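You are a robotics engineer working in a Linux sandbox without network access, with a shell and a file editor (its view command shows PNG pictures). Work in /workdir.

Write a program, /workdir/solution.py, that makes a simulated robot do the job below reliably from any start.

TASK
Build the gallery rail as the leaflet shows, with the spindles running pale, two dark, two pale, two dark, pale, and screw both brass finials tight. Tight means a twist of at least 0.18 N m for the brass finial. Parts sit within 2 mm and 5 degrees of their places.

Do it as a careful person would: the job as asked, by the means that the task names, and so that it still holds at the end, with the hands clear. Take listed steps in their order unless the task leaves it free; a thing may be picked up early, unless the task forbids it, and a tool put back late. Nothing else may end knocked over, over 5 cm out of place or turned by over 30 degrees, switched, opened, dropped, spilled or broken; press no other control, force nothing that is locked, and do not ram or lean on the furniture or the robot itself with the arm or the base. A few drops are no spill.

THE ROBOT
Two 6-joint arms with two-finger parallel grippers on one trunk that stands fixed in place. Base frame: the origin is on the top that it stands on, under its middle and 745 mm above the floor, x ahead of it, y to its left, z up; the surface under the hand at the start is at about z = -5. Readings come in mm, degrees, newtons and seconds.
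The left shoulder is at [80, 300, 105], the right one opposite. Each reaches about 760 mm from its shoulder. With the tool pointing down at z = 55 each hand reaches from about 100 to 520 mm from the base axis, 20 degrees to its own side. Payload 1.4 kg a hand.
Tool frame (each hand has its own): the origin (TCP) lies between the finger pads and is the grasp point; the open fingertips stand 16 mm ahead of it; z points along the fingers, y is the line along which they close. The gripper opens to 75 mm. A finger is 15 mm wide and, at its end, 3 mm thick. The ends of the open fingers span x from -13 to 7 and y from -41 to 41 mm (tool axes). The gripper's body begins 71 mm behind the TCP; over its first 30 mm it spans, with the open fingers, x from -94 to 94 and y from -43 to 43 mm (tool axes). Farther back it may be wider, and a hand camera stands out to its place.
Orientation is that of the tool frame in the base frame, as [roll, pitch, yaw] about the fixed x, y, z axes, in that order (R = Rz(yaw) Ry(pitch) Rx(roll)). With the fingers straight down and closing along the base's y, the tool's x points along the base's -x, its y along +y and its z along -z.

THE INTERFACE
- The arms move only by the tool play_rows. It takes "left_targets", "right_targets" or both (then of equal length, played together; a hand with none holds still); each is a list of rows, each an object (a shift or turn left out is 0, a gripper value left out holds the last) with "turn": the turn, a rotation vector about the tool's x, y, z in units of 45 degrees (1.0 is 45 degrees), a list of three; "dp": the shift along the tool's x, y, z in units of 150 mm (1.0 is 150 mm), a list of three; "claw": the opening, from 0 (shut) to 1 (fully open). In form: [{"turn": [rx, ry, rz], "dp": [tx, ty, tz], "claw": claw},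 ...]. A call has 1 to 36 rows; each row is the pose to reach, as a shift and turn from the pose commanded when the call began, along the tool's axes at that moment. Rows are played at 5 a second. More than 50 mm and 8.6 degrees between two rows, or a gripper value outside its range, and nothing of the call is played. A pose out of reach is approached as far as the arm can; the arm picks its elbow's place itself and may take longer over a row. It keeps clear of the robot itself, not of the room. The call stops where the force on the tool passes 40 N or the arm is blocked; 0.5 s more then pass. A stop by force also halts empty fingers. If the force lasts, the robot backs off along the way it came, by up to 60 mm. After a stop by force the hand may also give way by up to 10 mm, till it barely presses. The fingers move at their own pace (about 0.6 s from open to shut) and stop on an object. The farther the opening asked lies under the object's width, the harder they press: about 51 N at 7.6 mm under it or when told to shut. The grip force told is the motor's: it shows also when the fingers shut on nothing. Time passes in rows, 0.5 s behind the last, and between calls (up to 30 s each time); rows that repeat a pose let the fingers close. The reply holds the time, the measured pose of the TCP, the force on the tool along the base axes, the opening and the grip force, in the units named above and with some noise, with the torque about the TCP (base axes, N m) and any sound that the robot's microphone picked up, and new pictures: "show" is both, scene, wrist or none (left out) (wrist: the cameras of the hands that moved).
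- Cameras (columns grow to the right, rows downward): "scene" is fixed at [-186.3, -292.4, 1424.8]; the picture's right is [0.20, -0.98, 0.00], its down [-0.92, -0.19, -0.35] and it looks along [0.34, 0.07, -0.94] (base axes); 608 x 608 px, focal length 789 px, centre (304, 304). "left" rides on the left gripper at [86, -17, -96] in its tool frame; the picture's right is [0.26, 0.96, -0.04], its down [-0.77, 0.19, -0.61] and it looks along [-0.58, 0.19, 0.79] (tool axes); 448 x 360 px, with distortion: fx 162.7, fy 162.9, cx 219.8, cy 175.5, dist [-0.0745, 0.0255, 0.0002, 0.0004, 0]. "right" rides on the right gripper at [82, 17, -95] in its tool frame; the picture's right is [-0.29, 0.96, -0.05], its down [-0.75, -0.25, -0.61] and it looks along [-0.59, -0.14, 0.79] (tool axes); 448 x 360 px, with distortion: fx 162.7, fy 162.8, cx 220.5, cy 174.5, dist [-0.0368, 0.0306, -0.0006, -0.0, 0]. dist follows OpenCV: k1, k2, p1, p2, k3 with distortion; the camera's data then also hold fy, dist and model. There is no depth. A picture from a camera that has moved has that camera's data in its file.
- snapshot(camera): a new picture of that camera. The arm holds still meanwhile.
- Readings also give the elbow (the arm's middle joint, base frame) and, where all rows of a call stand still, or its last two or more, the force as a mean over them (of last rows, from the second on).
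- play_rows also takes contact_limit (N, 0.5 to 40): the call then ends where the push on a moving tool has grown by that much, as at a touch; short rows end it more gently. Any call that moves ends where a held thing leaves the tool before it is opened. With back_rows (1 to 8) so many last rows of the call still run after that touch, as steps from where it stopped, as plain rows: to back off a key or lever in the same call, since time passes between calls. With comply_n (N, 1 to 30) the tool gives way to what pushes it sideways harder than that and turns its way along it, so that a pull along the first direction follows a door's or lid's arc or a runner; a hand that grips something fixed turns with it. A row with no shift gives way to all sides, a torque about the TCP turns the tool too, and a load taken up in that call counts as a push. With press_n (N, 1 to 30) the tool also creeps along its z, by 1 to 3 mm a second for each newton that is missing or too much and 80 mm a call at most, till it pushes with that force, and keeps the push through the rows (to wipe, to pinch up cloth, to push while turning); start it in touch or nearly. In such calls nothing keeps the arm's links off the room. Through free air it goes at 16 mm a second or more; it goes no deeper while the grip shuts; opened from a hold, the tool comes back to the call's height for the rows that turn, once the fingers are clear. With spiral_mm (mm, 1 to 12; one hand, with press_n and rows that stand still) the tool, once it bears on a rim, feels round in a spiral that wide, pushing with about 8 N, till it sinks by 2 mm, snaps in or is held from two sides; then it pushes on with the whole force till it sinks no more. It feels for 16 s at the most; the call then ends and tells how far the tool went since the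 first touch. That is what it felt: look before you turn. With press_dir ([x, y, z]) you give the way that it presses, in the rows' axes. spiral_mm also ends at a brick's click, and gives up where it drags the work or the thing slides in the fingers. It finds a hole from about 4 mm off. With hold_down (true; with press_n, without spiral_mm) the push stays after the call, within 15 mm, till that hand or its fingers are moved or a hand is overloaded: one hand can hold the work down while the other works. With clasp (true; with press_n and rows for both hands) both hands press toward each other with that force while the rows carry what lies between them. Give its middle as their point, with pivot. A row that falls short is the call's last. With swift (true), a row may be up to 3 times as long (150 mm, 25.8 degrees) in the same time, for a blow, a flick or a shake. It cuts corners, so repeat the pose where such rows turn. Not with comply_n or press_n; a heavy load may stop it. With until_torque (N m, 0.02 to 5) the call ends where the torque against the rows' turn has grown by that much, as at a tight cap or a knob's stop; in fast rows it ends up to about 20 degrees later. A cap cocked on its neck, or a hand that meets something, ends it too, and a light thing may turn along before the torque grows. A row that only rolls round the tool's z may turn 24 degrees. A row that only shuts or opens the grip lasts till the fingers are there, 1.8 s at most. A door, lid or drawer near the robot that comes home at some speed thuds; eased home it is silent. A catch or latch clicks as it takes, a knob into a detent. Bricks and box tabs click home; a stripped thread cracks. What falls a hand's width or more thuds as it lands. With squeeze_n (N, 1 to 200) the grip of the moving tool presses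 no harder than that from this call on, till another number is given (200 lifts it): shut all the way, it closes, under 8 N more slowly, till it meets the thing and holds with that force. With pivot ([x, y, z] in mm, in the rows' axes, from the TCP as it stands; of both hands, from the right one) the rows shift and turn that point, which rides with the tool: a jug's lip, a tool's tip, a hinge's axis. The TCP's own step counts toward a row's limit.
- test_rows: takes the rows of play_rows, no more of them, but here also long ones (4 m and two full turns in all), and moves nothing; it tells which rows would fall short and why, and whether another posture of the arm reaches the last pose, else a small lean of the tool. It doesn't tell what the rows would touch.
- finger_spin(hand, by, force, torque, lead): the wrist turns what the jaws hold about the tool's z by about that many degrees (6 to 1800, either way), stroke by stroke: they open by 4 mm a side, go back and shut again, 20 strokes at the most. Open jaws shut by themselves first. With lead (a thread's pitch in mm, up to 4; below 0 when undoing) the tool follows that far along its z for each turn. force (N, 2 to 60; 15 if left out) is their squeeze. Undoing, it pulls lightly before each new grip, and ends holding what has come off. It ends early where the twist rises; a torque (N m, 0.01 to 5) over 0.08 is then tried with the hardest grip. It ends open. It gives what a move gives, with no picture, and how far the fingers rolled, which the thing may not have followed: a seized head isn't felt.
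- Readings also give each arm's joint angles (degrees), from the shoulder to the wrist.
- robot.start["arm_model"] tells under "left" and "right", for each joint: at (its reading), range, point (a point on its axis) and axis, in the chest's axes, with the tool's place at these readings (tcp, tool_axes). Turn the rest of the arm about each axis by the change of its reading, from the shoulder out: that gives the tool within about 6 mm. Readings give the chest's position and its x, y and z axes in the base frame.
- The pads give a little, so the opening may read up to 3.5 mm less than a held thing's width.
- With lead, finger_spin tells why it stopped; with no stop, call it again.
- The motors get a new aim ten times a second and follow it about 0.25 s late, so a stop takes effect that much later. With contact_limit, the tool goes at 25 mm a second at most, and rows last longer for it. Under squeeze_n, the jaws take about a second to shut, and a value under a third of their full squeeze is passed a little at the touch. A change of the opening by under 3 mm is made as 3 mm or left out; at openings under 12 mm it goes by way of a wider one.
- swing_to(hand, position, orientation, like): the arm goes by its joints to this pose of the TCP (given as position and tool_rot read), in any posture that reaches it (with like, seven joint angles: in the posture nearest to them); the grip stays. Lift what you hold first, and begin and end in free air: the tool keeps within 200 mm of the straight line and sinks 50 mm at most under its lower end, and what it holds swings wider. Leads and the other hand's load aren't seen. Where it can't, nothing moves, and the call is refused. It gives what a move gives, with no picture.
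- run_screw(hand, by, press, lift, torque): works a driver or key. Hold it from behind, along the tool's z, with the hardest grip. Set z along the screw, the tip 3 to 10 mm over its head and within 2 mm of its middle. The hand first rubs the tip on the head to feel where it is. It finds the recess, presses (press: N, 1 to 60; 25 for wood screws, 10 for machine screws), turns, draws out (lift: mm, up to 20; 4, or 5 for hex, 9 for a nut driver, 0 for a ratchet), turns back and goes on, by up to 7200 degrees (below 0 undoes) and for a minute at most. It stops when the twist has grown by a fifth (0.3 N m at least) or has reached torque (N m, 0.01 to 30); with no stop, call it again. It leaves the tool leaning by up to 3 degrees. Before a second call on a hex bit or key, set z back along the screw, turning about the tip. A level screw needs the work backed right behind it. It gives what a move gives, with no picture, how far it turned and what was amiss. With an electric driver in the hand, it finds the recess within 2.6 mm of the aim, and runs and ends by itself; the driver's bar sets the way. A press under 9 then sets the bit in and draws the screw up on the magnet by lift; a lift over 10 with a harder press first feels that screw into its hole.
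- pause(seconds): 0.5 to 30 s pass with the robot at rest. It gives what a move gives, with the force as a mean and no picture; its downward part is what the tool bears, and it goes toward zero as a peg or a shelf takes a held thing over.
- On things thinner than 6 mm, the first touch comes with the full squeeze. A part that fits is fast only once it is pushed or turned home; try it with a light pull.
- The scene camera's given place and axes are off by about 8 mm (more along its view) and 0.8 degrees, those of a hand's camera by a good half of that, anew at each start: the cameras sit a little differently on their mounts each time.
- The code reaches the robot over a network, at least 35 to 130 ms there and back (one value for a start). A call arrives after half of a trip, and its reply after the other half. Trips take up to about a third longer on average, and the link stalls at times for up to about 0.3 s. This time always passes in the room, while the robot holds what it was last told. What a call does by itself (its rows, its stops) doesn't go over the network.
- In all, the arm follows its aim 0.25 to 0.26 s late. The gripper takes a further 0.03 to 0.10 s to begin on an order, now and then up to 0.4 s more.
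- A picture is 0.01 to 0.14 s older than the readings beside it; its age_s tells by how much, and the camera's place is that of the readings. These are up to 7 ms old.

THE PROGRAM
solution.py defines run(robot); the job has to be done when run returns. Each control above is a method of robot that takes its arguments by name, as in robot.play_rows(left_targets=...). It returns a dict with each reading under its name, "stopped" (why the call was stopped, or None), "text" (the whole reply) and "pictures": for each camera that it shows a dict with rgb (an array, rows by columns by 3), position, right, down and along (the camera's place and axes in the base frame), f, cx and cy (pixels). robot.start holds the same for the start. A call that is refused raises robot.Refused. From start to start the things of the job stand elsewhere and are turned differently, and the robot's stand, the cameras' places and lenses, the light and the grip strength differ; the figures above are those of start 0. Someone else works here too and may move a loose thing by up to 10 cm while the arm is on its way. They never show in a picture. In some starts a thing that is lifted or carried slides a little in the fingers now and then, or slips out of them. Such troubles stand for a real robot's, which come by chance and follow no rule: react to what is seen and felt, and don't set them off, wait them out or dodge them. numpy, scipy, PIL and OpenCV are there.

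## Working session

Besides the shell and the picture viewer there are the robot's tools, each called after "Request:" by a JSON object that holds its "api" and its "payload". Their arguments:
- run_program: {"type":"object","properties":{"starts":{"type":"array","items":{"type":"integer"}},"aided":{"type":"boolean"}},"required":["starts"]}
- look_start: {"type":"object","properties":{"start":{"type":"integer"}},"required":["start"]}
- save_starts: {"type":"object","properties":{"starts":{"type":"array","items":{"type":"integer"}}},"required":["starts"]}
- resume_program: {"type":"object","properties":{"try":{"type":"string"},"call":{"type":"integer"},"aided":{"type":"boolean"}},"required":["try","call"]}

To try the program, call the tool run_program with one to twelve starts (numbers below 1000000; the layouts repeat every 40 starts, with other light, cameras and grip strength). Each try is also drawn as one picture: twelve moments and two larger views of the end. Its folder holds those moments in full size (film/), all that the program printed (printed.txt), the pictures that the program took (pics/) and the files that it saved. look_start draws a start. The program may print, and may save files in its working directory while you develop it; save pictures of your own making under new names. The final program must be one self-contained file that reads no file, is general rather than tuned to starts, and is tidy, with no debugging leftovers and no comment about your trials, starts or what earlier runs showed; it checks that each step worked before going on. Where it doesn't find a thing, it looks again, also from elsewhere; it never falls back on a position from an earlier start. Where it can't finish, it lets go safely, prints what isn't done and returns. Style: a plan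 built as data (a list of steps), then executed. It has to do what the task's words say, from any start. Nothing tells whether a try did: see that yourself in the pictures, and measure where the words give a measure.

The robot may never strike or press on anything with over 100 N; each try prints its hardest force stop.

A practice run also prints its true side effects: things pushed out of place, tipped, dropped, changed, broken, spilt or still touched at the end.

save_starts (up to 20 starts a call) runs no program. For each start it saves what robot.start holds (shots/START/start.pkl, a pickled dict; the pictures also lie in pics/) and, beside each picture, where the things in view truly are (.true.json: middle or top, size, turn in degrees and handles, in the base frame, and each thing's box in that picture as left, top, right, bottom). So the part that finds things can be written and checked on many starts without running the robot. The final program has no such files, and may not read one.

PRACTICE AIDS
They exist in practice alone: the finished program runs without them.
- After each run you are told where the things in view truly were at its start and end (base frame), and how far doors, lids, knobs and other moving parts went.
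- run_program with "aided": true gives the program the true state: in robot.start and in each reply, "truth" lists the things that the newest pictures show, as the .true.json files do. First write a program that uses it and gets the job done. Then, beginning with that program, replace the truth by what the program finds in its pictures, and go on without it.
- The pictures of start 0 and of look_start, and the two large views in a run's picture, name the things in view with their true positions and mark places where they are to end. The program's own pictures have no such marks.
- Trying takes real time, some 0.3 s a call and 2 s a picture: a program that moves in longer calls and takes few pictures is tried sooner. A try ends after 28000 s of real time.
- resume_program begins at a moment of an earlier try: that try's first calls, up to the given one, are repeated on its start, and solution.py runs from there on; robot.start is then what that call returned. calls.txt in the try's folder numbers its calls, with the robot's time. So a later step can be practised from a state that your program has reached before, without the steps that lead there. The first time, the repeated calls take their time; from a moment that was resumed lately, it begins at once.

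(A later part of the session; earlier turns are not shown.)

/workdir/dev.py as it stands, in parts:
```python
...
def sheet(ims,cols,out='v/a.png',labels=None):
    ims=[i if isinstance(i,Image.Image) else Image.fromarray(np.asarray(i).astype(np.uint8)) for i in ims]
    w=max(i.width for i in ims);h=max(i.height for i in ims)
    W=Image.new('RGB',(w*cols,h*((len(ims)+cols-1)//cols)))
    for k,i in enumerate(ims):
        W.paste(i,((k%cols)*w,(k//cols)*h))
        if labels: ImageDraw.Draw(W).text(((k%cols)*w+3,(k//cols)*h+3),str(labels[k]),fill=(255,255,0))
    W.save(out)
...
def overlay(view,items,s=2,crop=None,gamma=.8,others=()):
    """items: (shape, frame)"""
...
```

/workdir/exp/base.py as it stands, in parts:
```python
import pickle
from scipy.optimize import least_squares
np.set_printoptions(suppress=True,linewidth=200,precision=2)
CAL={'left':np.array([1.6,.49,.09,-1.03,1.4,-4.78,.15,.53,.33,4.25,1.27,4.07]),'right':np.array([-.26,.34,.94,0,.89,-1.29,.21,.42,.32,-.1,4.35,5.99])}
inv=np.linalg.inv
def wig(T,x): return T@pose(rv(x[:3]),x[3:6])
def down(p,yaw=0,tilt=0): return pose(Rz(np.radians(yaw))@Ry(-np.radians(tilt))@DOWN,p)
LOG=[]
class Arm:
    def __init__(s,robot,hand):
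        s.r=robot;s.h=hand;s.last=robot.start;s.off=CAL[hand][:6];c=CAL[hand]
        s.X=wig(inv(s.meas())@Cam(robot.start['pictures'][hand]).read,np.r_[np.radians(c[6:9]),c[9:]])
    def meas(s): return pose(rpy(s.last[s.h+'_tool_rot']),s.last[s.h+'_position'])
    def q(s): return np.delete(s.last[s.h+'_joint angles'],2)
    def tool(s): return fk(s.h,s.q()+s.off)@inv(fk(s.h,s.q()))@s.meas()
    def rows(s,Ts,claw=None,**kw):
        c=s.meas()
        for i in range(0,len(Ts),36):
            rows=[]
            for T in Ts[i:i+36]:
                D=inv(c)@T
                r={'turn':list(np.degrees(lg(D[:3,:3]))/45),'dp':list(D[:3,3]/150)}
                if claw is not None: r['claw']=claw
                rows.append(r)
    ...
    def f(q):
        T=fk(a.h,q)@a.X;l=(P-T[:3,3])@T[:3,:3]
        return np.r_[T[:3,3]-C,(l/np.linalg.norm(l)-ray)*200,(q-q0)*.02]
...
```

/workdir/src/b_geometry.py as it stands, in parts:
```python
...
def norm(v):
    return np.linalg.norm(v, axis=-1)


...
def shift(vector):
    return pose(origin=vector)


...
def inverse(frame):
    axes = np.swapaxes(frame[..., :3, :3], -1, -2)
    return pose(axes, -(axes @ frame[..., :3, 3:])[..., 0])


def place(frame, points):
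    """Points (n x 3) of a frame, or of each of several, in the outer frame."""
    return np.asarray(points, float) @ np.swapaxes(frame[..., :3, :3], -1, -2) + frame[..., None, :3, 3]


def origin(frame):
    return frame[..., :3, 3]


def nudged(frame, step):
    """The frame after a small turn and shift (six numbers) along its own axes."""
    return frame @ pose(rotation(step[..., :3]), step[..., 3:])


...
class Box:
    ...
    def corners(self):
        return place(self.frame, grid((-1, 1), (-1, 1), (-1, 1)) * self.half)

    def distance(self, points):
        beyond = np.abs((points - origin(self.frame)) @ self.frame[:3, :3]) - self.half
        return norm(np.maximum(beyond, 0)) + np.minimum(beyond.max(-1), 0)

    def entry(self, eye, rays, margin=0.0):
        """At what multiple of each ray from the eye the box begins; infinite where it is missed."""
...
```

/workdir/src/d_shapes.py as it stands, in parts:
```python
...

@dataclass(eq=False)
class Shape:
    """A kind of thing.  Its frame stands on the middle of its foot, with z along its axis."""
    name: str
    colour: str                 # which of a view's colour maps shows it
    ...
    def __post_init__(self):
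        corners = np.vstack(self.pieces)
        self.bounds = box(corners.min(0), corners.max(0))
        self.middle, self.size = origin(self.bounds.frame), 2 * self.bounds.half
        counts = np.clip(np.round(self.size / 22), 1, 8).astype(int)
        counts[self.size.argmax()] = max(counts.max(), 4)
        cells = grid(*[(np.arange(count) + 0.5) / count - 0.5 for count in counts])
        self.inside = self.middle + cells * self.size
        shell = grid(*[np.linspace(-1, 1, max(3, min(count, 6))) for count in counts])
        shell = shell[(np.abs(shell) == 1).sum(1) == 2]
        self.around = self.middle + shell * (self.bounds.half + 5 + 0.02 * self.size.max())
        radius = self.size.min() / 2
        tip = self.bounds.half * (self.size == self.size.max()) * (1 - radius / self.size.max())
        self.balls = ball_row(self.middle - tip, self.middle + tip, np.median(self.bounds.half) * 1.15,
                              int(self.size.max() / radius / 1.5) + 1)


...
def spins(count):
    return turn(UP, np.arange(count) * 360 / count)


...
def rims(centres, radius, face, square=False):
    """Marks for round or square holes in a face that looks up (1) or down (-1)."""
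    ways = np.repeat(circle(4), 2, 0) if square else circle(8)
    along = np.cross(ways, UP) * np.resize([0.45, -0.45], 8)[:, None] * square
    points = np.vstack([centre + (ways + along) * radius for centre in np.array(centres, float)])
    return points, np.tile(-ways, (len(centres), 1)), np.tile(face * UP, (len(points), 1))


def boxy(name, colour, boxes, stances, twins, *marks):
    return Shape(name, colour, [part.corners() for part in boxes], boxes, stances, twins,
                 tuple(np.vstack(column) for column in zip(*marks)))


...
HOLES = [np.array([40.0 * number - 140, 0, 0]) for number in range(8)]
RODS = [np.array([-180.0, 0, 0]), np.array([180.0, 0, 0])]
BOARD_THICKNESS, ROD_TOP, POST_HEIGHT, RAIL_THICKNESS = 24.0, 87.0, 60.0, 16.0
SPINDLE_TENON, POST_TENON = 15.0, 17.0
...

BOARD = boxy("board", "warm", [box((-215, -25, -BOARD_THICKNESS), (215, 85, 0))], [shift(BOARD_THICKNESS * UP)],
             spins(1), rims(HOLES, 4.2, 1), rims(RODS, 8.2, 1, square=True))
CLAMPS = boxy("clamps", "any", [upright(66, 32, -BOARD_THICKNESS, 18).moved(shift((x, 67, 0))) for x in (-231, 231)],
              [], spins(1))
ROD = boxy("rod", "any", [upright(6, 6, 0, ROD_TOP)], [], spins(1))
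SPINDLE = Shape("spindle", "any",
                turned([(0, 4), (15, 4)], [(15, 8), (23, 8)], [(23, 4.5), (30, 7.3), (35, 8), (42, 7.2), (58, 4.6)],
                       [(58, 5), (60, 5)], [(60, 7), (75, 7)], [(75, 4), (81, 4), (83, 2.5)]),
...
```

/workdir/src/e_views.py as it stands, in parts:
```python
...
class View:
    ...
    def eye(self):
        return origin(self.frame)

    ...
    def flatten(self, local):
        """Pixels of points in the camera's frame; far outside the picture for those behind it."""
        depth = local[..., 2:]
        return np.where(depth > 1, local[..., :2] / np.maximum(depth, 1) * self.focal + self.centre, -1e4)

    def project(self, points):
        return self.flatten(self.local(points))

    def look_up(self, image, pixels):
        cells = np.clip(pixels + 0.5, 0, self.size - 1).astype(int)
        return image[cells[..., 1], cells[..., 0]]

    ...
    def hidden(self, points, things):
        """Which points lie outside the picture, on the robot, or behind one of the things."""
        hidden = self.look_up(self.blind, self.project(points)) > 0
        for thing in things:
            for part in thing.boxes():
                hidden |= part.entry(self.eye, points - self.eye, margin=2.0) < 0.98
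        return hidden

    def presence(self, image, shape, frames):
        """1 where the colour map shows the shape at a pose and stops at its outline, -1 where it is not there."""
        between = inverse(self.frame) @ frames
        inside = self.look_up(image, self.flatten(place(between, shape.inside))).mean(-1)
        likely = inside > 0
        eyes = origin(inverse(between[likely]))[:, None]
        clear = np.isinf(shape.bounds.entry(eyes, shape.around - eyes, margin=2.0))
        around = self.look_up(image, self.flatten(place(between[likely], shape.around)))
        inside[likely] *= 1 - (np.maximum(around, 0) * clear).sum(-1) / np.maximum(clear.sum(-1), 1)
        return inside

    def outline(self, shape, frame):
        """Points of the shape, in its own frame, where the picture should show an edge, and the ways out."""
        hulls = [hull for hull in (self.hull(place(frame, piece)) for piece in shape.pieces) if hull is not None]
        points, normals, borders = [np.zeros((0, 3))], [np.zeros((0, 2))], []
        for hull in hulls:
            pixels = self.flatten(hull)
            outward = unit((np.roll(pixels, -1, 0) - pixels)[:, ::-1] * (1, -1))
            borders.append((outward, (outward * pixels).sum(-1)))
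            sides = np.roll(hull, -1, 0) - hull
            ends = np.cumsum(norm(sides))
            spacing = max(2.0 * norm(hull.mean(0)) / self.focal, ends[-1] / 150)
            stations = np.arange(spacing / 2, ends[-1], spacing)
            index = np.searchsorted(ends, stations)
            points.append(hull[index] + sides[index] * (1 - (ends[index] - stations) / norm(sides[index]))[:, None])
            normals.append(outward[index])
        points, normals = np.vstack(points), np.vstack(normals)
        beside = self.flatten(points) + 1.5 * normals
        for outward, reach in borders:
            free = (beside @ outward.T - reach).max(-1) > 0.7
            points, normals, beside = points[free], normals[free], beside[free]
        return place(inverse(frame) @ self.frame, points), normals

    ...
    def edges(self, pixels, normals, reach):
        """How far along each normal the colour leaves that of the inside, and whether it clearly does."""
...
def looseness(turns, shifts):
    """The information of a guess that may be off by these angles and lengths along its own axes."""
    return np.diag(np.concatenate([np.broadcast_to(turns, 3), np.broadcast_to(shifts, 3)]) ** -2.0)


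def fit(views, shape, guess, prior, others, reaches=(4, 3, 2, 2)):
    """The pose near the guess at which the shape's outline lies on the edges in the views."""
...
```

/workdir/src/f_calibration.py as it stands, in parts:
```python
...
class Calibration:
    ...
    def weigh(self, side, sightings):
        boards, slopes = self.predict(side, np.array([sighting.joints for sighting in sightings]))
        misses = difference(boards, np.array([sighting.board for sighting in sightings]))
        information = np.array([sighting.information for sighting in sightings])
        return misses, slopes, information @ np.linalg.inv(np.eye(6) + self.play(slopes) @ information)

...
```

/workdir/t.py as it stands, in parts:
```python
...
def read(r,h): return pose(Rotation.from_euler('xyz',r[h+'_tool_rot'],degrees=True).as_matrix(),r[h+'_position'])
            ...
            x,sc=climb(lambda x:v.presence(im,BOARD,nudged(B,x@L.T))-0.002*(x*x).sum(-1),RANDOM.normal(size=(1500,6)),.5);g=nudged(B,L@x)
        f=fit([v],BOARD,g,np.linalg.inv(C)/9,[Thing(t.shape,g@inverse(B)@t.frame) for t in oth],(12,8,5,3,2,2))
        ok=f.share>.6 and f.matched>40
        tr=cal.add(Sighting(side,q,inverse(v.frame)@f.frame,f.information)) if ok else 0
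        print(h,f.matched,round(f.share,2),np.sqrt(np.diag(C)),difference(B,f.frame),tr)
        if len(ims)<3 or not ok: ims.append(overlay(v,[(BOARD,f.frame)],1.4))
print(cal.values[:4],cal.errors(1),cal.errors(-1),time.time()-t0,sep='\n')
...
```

```bash
cd /workdir && python3 - <<'E'
s=open('src/d_shapes.py').read()
a=s.index('        counts = np.clip');b=s.index('        radius = self.size.min() / 2')
s=s[:a]+'''        count = 40 + int(self.size.max() / 4)
        rim = self.bounds.along_edges(count)
        self.around = self.middle + rim + np.sign(rim) * (np.abs(rim) == self.bounds.half) * self.depths(count)
        rim = self.bounds.along_edges(count)
        nearest = corners[norm(rim[:, None] + self.middle - corners).argmin(1)] - self.middle
        rim = rim if len(self.pieces) == 1 else nearest
        self.inside = self.middle + np.sign(rim) * np.maximum(np.abs(rim) - self.depths(count), 0)
'''+s[b:]
s=s.replace('''

@dataclass(eq=False)
class Thing:''','''
    def depths(self, count):
        """Distances from the surface for probes, from close to it to as far as suits the size."""
        return np.geomspace(2, 4 + np.median(self.size) / 4, count)[:, None]


@dataclass(eq=False)
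class Thing:''')
open('src/d_shapes.py','w').write(s)
s=open('src/b_geometry.py').read()
s=s.replace('''    def distance(self, points):''','''    def along_edges(self, count):
        """Points strewn along the twelve edges, from the middle and along the box's own axes."""
        steps = (np.arange(count)[:, None] + 0.5) * (0.8192, 0.6710, 0.5497, 0.4142) % 1
        free = np.searchsorted(np.cumsum(self.half ** 0.7) / (self.half ** 0.7).sum(), steps[:, 3])
        return self.half * np.where(np.eye(3)[free], 2 * steps[:, :3] - 1, np.sign(steps[:, :3] - 0.5))

    def distance(self, points):''')
open('src/b_geometry.py','w').write(s)
s=open('src/e_views.py').read()
a=s.index('        inside = self.look_up(image, self.flatten(place(between, shape.inside)))');b=s.index('    def outline')
s=s[:a]+'''        probes = self.look_up(image, self.flatten(place(between, shape.inside)))
        inside = probes.sum(-1) / np.maximum(np.abs(probes).sum(-1), 0.4 * len(shape.inside))
        likely = inside > 0
        eyes = origin(inverse(between[likely]))[:, None]
        clear = np.isinf(shape.bounds.entry(eyes, shape.around - eyes, margin=1.0))
        probes = self.look_up(image, self.flatten(place(between[likely], shape.around))) * clear
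        inside[likely] *= np.maximum(-probes, 0).sum(-1) / np.maximum(np.abs(probes).sum(-1), 0.15 * len(shape.around))
        return inside

'''+s[b:]
open('src/e_views.py','w').write(s)
E
python3 t.py | cut -c1-130 | awk 'NR<9 || $3<0.85'
```

```text
[332.81 -90.61  19.   -84.82] 0.86413264
left 201 1.0 [ 6.49  4.61 10.58 45.64 51.07 47.43] [-2.61 -0.97 -0.27  3.05  1.4  15.1 ] [ 0.    0.   -0.   -0.01  0.02 -0.01]
left 158 0.83 [ 1.43  1.69  0.55  5.37  6.96 19.24] [ 2.31 -1.93 -0.07  0.45  4.4  11.27] [-0.04  0.03 -0.01  0.02 -0.13  0.05]
left 68 1.0 [0.72 0.59 0.42 5.65 6.98 4.07] [ 0.    0.21  0.43 -2.48 11.88  0.21] [ 0.09 -0.07 -0.03  0.04 -0.1  -0.08]
left 129 0.98 [0.59 0.49 0.38 3.27 2.95 3.15] [-0.67  0.83  0.19 -4.81 -2.9  -5.09] [-0.   -0.03 -0.1  -0.19 -0.05 -0.09]
left 129 1.0 [0.42 0.36 0.36 1.91 2.56 2.06] [ 0.49  0.06  0.12 -0.29  0.73  0.42] [ 0.05  0.06  0.03 -0.01 -0.03 -0.03]
left 168 0.99 [0.41 0.43 0.36 2.81 3.28 2.4 ] [-0.49 -0.21 -0.26  1.15 -1.65  2.22] [-0.03  0.06  0.02 -0.06  0.24  0.05]
left 197 0.94 [0.37 0.34 0.35 2.15 2.69 2.08] [ 0.03 -0.29  0.14  0.24  0.48  0.69] [ 0.1   0.04  0.01  0.06  0.09 -0.09]
right 99 0.82 [0.3  0.32 0.34 1.93 1.79 1.25] [ 0.23  0.53 -0.   -0.49 -3.52  0.52] [-0.12  0.21 -0.06 -0.1   0.2  -0.27]
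right 162 0.83 [0.33 0.31 0.33 1.97 1.96 1.6 ] [ 0.36 -0.12 -0.2   2.14  1.12  0.64] [ 0.11  0.1   0.01 -0.1  -0.2  -0.06]
[ 1.63  0.36 -0.19 -0.66  0.94 -4.58  0.01  0.03  0.38  0.13  0.48  0.46  4.89  0.79  6.54]
[-0.3   0.51 -0.76  0.83  0.76 -1.36  0.02  0.19  0.21  0.22  0.48  0.39 -0.27  2.54  8.26]
1.8698887825012207
```

```bash
cd /workdir && python3 - <<'E'
s=open('t.py').read()
s=s.replace("        if len(ims)<3","        S.append((v,f.frame))\n        if len(ims)<3").replace("        print(h,f.matched","        0 and print(h,f.matched")
s+='''
R=[]
for v,F in S:
    oth=[Thing(CLAMPS,F)]+[Thing(ROD,F@shift(r_)) for r_ in RODS]
    for kind,(p,n) in enumerate((v.outline(BOARD,F),v.rims(BOARD,F))):
        ok=~v.hidden(place(F,p),oth);p,n=p[ok],n[ok]
        if not len(p): continue
        o,c=v.edges(v.project(place(F,p)),n,2)
        for pp,oo in zip(p[c],o[c]):
            if kind: k='mortise' if abs(pp[0])>160 else 'hole'
            else: k=('top ' if pp[2]>-.01 else 'bottom ' if pp[2]<-23.9 else 'vert ')+('front' if pp[1]<-24.9 else 'back' if pp[1]>84.9 else 'end')
            R.append((k,oo))
for k in sorted({r[0] for r in R}):
    a=np.array([r[1] for r in R if r[0]==k]);print(k,len(a),np.median(a).round(2),(1.48*np.median(abs(a-np.median(a)))).round(2))
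sheet([overlay(v,[(BOARD,F)],2) for v,F in (S[1],S[6],S[32],S[33])],2)
'''
open('t.py','w').write(s)
E
python3 t.py | tail -12
```

```text
[ 1.63  0.36 -0.19 -0.66  0.94 -4.58  0.01  0.03  0.38  0.13  0.48  0.46  4.89  0.79  6.54]
[-0.3   0.51 -0.76  0.83  0.76 -1.36  0.02  0.19  0.21  0.22  0.48  0.39 -0.27  2.54  8.26]
2.041412115097046
[0.59 0.81 1.99 0.11 0.13 0.32 1.34 0.45 0.1  0.49 0.03 0.22 0.29 0.09 0.33 0.36 1.08 0.75 0.92 0.14 0.26 1.32 0.49 0.09 0.49 0.03 0.23 0.28 0.08 0.31 0.37 1.07 0.72 0.89]
bottom end 80 -0.05 0.18
bottom front 1598 0.24 0.19
hole 2039 0.15 0.52
mortise 333 0.17 0.45
top back 1664 0.05 0.1
top end 392 0.02 0.16
top front 139 0.1 0.06
vert front 131 -0.92 0.47
```

View /workdir/v/a.png

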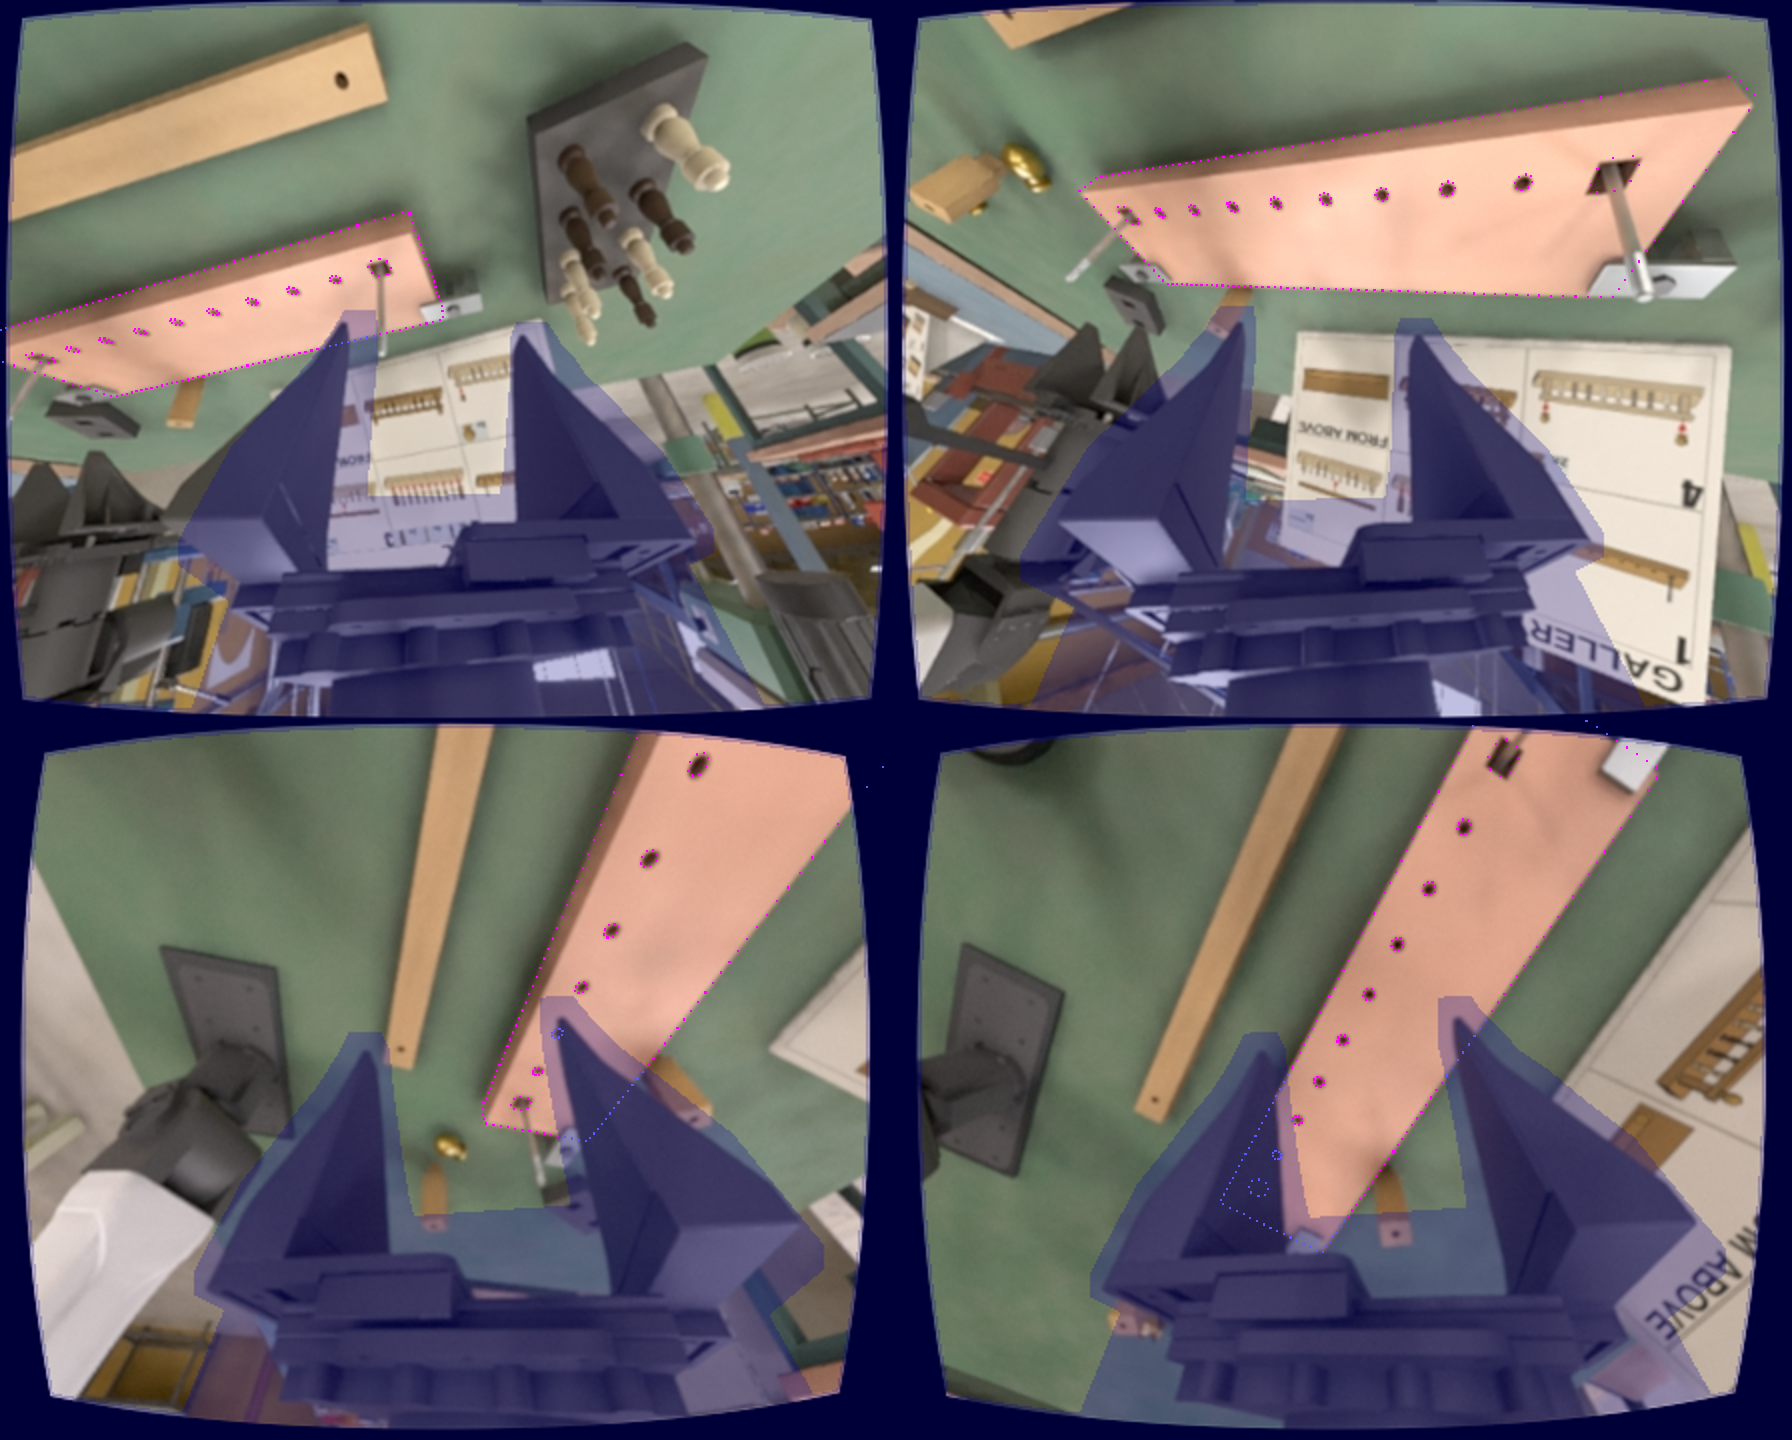

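```bash
cd /workdir && python3 - <<'E'
s=open('t.py').read()
s=s[:s.index("\nR=[]")]+'''
from scipy.optimize import least_squares
Fs=[F for v,F in S];G=np.array([215,-25,85,24,4.2,8.2,0,0.])
def mk(G): return boxy("b","warm",[box((-G[0],G[1],-G[3]),(G[0],G[2],0))],[],spins(1),rims(HOLES,G[4],1),rims(RODS,G[5],1,square=True))
for it in range(4):
    Bd=mk(G);A=np.zeros((8,8));b=np.zeros(8);res=[]
    for i,(v,_) in enumerate(S):
        F=Fs[i];oth=[Thing(CLAMPS,F)]+[Thing(ROD,F@shift(r_)) for r_ in RODS]
        F=Fs[i]=fit([v],Bd,F,looseness(5,30),oth,(2,2)).frame
        (p0,n0),(p1,n1)=v.outline(Bd,F),v.rims(Bd,F);p=np.vstack([p0,p1]);n=np.vstack([n0,n1]);mark=np.arange(len(p))>=len(p0)
        ok=~v.hidden(place(F,p),oth);p,n,mark=p[ok],n[ok],mark[ok]
        u=v.project(place(F,p));o,c=v.edges(u,n,2)
        d=np.zeros((6,len(p),3))
        d[0,:,0]=np.sign(p[:,0])*(abs(p[:,0])>G[0]-.01);d[1,:,1]=p[:,1]<G[1]+.01;d[2,:,1]=p[:,1]>G[2]-.01;d[3,:,2]=p[:,2]/G[3]
        cen=np.array(HOLES+RODS)[norm(p[:,None]-np.array(HOLES+RODS)).argmin(1)];mort=abs(cen[:,0])>170
        d[4]=(p-cen)/G[4]*(mark&~mort)[:,None];d[5]=(p-cen)/G[5]*(mark&mort)[:,None]
        Jg=np.array([((v.project(place(F,p+dd*.01))-u)*n).sum(-1)/.01 for dd in d]+[np.ones(len(p)),1.*(p[:,2]<-1)]).T
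        Jp=((v.project(place(nudged(F,np.eye(6)*.01),p))-u)*n).sum(-1).T/.01
        w=c/(1+(o/.4)**2);J=np.hstack([Jg,Jp]);H=J.T*w@J+np.eye(14)*1e-6;g=J.T*w@o
        K=H[:8,8:]@np.linalg.inv(H[8:,8:]);A+=H[:8,:8]-K@H[8:,:8];b+=g[:8]-K@g[8:];res+=list(o[c&mark])
    x=np.linalg.solve(A,b);G[:6]+=x[:6];print(G[:6],x[6:],np.sqrt(np.diag(np.linalg.inv(A)))*.3,np.median(np.abs(res)))
'''
open('t2.py','w').write(s)
E
python3 t2.py | tail -4
```

```text
[215.66 -25.55  85.49  27.66   3.75   7.77] [-0.13 -0.35] [0.07 0.06 0.13 0.17 0.04 0.05 0.02 0.05] 0.35536304116249084
[215.81 -25.6   85.51  28.55   3.78   7.71] [-0.05 -0.4 ] [0.06 0.06 0.12 0.12 0.03 0.05 0.02 0.04] 0.17397934198379517
[215.88 -25.62  85.61  28.93   3.77   7.69] [-0.06 -0.44] [0.07 0.06 0.12 0.12 0.03 0.05 0.02 0.04] 0.2138155847787857
[215.9  -25.63  85.65  29.07   3.77   7.69] [-0.06 -0.46] [0.07 0.06 0.12 0.12 0.03 0.05 0.02 0.04] 0.23459286987781525
```

```bash
cd /workdir && sed -i 's/BOARD_THICKNESS, ROD_TOP, POST_HEIGHT, RAIL_THICKNESS = 24.0/BOARD_THICKNESS, ROD_TOP, POST_HEIGHT, RAIL_THICKNESS = 28.0/' src/d_shapes.py && sed -i 's/450,19,/450,23,/g; s/85,24,4.2/85,28,4.2/' t2.py && for g in 1 1.6 2.2; do sed -i "s/self.tints = .*/self.tints = 120 * (np.maximum(self.rgb, 0) \/ 120) ** $g \/ $g @ TINTS/" src/e_views.py; python3 t2.py | tail -9 | cut -c1-200 | sed -n '1,3p;9p'; done
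```

```text
[328.   -87.85  17.69 -90.82]
[ 1.55  0.56 -1.51 -0.94  1.3  -4.61  0.02  0.29 -0.04  0.25  0.36  0.35  5.13  0.94  4.65]
[-0.24  0.14 -0.42 -0.1   0.97 -1.3   0.06  0.26  0.43  0.31  0.42  0.29  0.5   3.5   7.54]
[215.9  -25.64  85.64  29.13   3.77   7.7 ] [-0.06 -0.46] [0.07 0.06 0.12 0.12 0.03 0.05 0.02 0.04] 0.23967748880386353
[331.84 -88.36  16.16 -90.6 ]
[ 1.19  0.19 -1.2  -1.33  1.48 -4.72  0.07  0.26  0.21  0.26  0.39  0.47  3.44 -0.06  2.75]
[-0.43 -0.03 -2.19 -0.54  1.14 -1.75  0.04  0.65  0.25  0.27  0.38  0.25  0.35  2.85  7.94]
[215.34 -25.21  84.7   28.43   3.96   7.98] [-0.11 -0.4 ] [0.07 0.06 0.13 0.13 0.04 0.05 0.02 0.04] 0.2669614851474762
[342.08 -92.69  10.08 -90.16]
[ 1.49  2.09 -1.93 -2.11  2.03 -4.   -0.11  0.28  0.39  0.43  0.4   0.48  2.41 -2.83  5.47]
[-0.01 -2.27  2.42 -2.21  1.84 -2.33  0.3   0.13  0.97  0.32  0.7   0.99 -9.63  6.   12.31]
[214.92 -25.17  83.6   27.7    4.16   8.15] [-0.14 -0.37] [0.09 0.08 0.17 0.16 0.05 0.07 0.03 0.05] 0.3029143810272217
```

```bash
cd /workdir && cat >> src/d_shapes.py <<'E'
E
python3 - <<'E'
s=open('/workdir/src/d_shapes.py').read()
s=s.replace('''[shift(BOARD_THICKNESS * UP)],
             spins(1), rims(HOLES, 4.2, 1), rims(RODS, 8.2, 1, square=True))
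''','''[], spins(1))
BOARD_TOP = boxy("board top", "warm", [box((-215, -25, -0.01), (215, 85, 0))], [], spins(1),
                 rims(HOLES, 4.2, 1), rims(RODS, 8.2, 1, square=True))
''')
s=s.replace("radius = self.size.min() / 2","radius = max(self.size.min() / 2, 3)")
open('/workdir/src/d_shapes.py','w').write(s)
s=open('/workdir/t2.py').read()
s=s.replace("fit([v],BOARD,","fit([v],BOARD_TOP,").replace("85,28,4.2","85,.01,4.2").replace("x=np.linalg.solve(A,b)","A[3,3]+=1e9;A[7,7]+=1e9;x=np.linalg.solve(A,b)")
s=s.replace("from scipy.optimize","""for sd in (1,-1):
    m,sl,w=cal.weigh(sd,[x for x in cal.sightings if x.side==sd]);print('surprise',np.einsum('ni,nij,nj->n',m,w,m).mean(),len(m))
from scipy.optimize""")
open('/workdir/t2.py','w').write(s)
E
for g in 1 1.6 2.2; do sed -i "s/self.tints = .*/self.tints = 120 * (np.maximum(self.rgb, 0) \/ 120) ** $g \/ $g @ TINTS/" src/e_views.py; python3 t2.py | tail -11 | cut -c1-200 | sed -n '1,3p;6,7p;11p'; done
```

```text
[307.58 -75.12  40.43 -90.09]
[ 1.14  0.    3.04  4.9  -0.35 -4.12  0.04 -1.1   0.87 -0.04 -0.15 -0.39 10.54 12.    5.19]
[ 3.21  6.26 -1.02  6.59  0.89  1.16 -0.47 -1.2   0.61  0.7   0.71  1.04 -7.31  5.24 10.65]
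surprise 97.89905847096274 15
surprise 91.56631030606849 13
[215.82 -26.56  87.4    0.01   3.4    7.47] [-0.14  0.  ] [0.12 0.08 0.23 0.   0.07 0.1  0.05 0.  ] 0.40327975153923035
[330.31 -87.13  19.47 -90.69]
[ 1.35 -0.07 -1.76 -1.01  1.41 -4.74  0.04  0.37 -0.22  0.15  0.5   0.52  4.12  0.39  4.71]
[-0.14  0.16 -1.31 -0.18  1.25 -1.42  0.03  0.38  0.44  0.24  0.48  0.35  0.38  2.95  7.11]
surprise 2.8950591246007225 22
surprise 3.5502021262388435 23
[215.48 -25.26  85.65   0.01   3.92   7.93] [-0.13  0.  ] [0.06 0.04 0.14 0.   0.03 0.05 0.02 0.  ] 0.1871049553155899
[332.4  -87.61  19.99 -90.75]
[ 1.37  0.11 -2.11 -0.96  1.61 -4.83  0.03  0.35 -0.11  0.1   0.49  0.51  4.28 -0.32  4.84]
[-0.23  0.12 -1.48 -0.31  1.46 -1.47  0.01  0.41  0.49  0.2   0.53  0.39  0.27  2.4   7.05]
surprise 3.103480336025108 22
surprise 4.297279247002077 23
[215.11 -25.06  85.04   0.01   4.21   8.21] [-0.15  0.  ] [0.06 0.04 0.13 0.   0.03 0.04 0.02 0.  ] 0.19631552696228027
```

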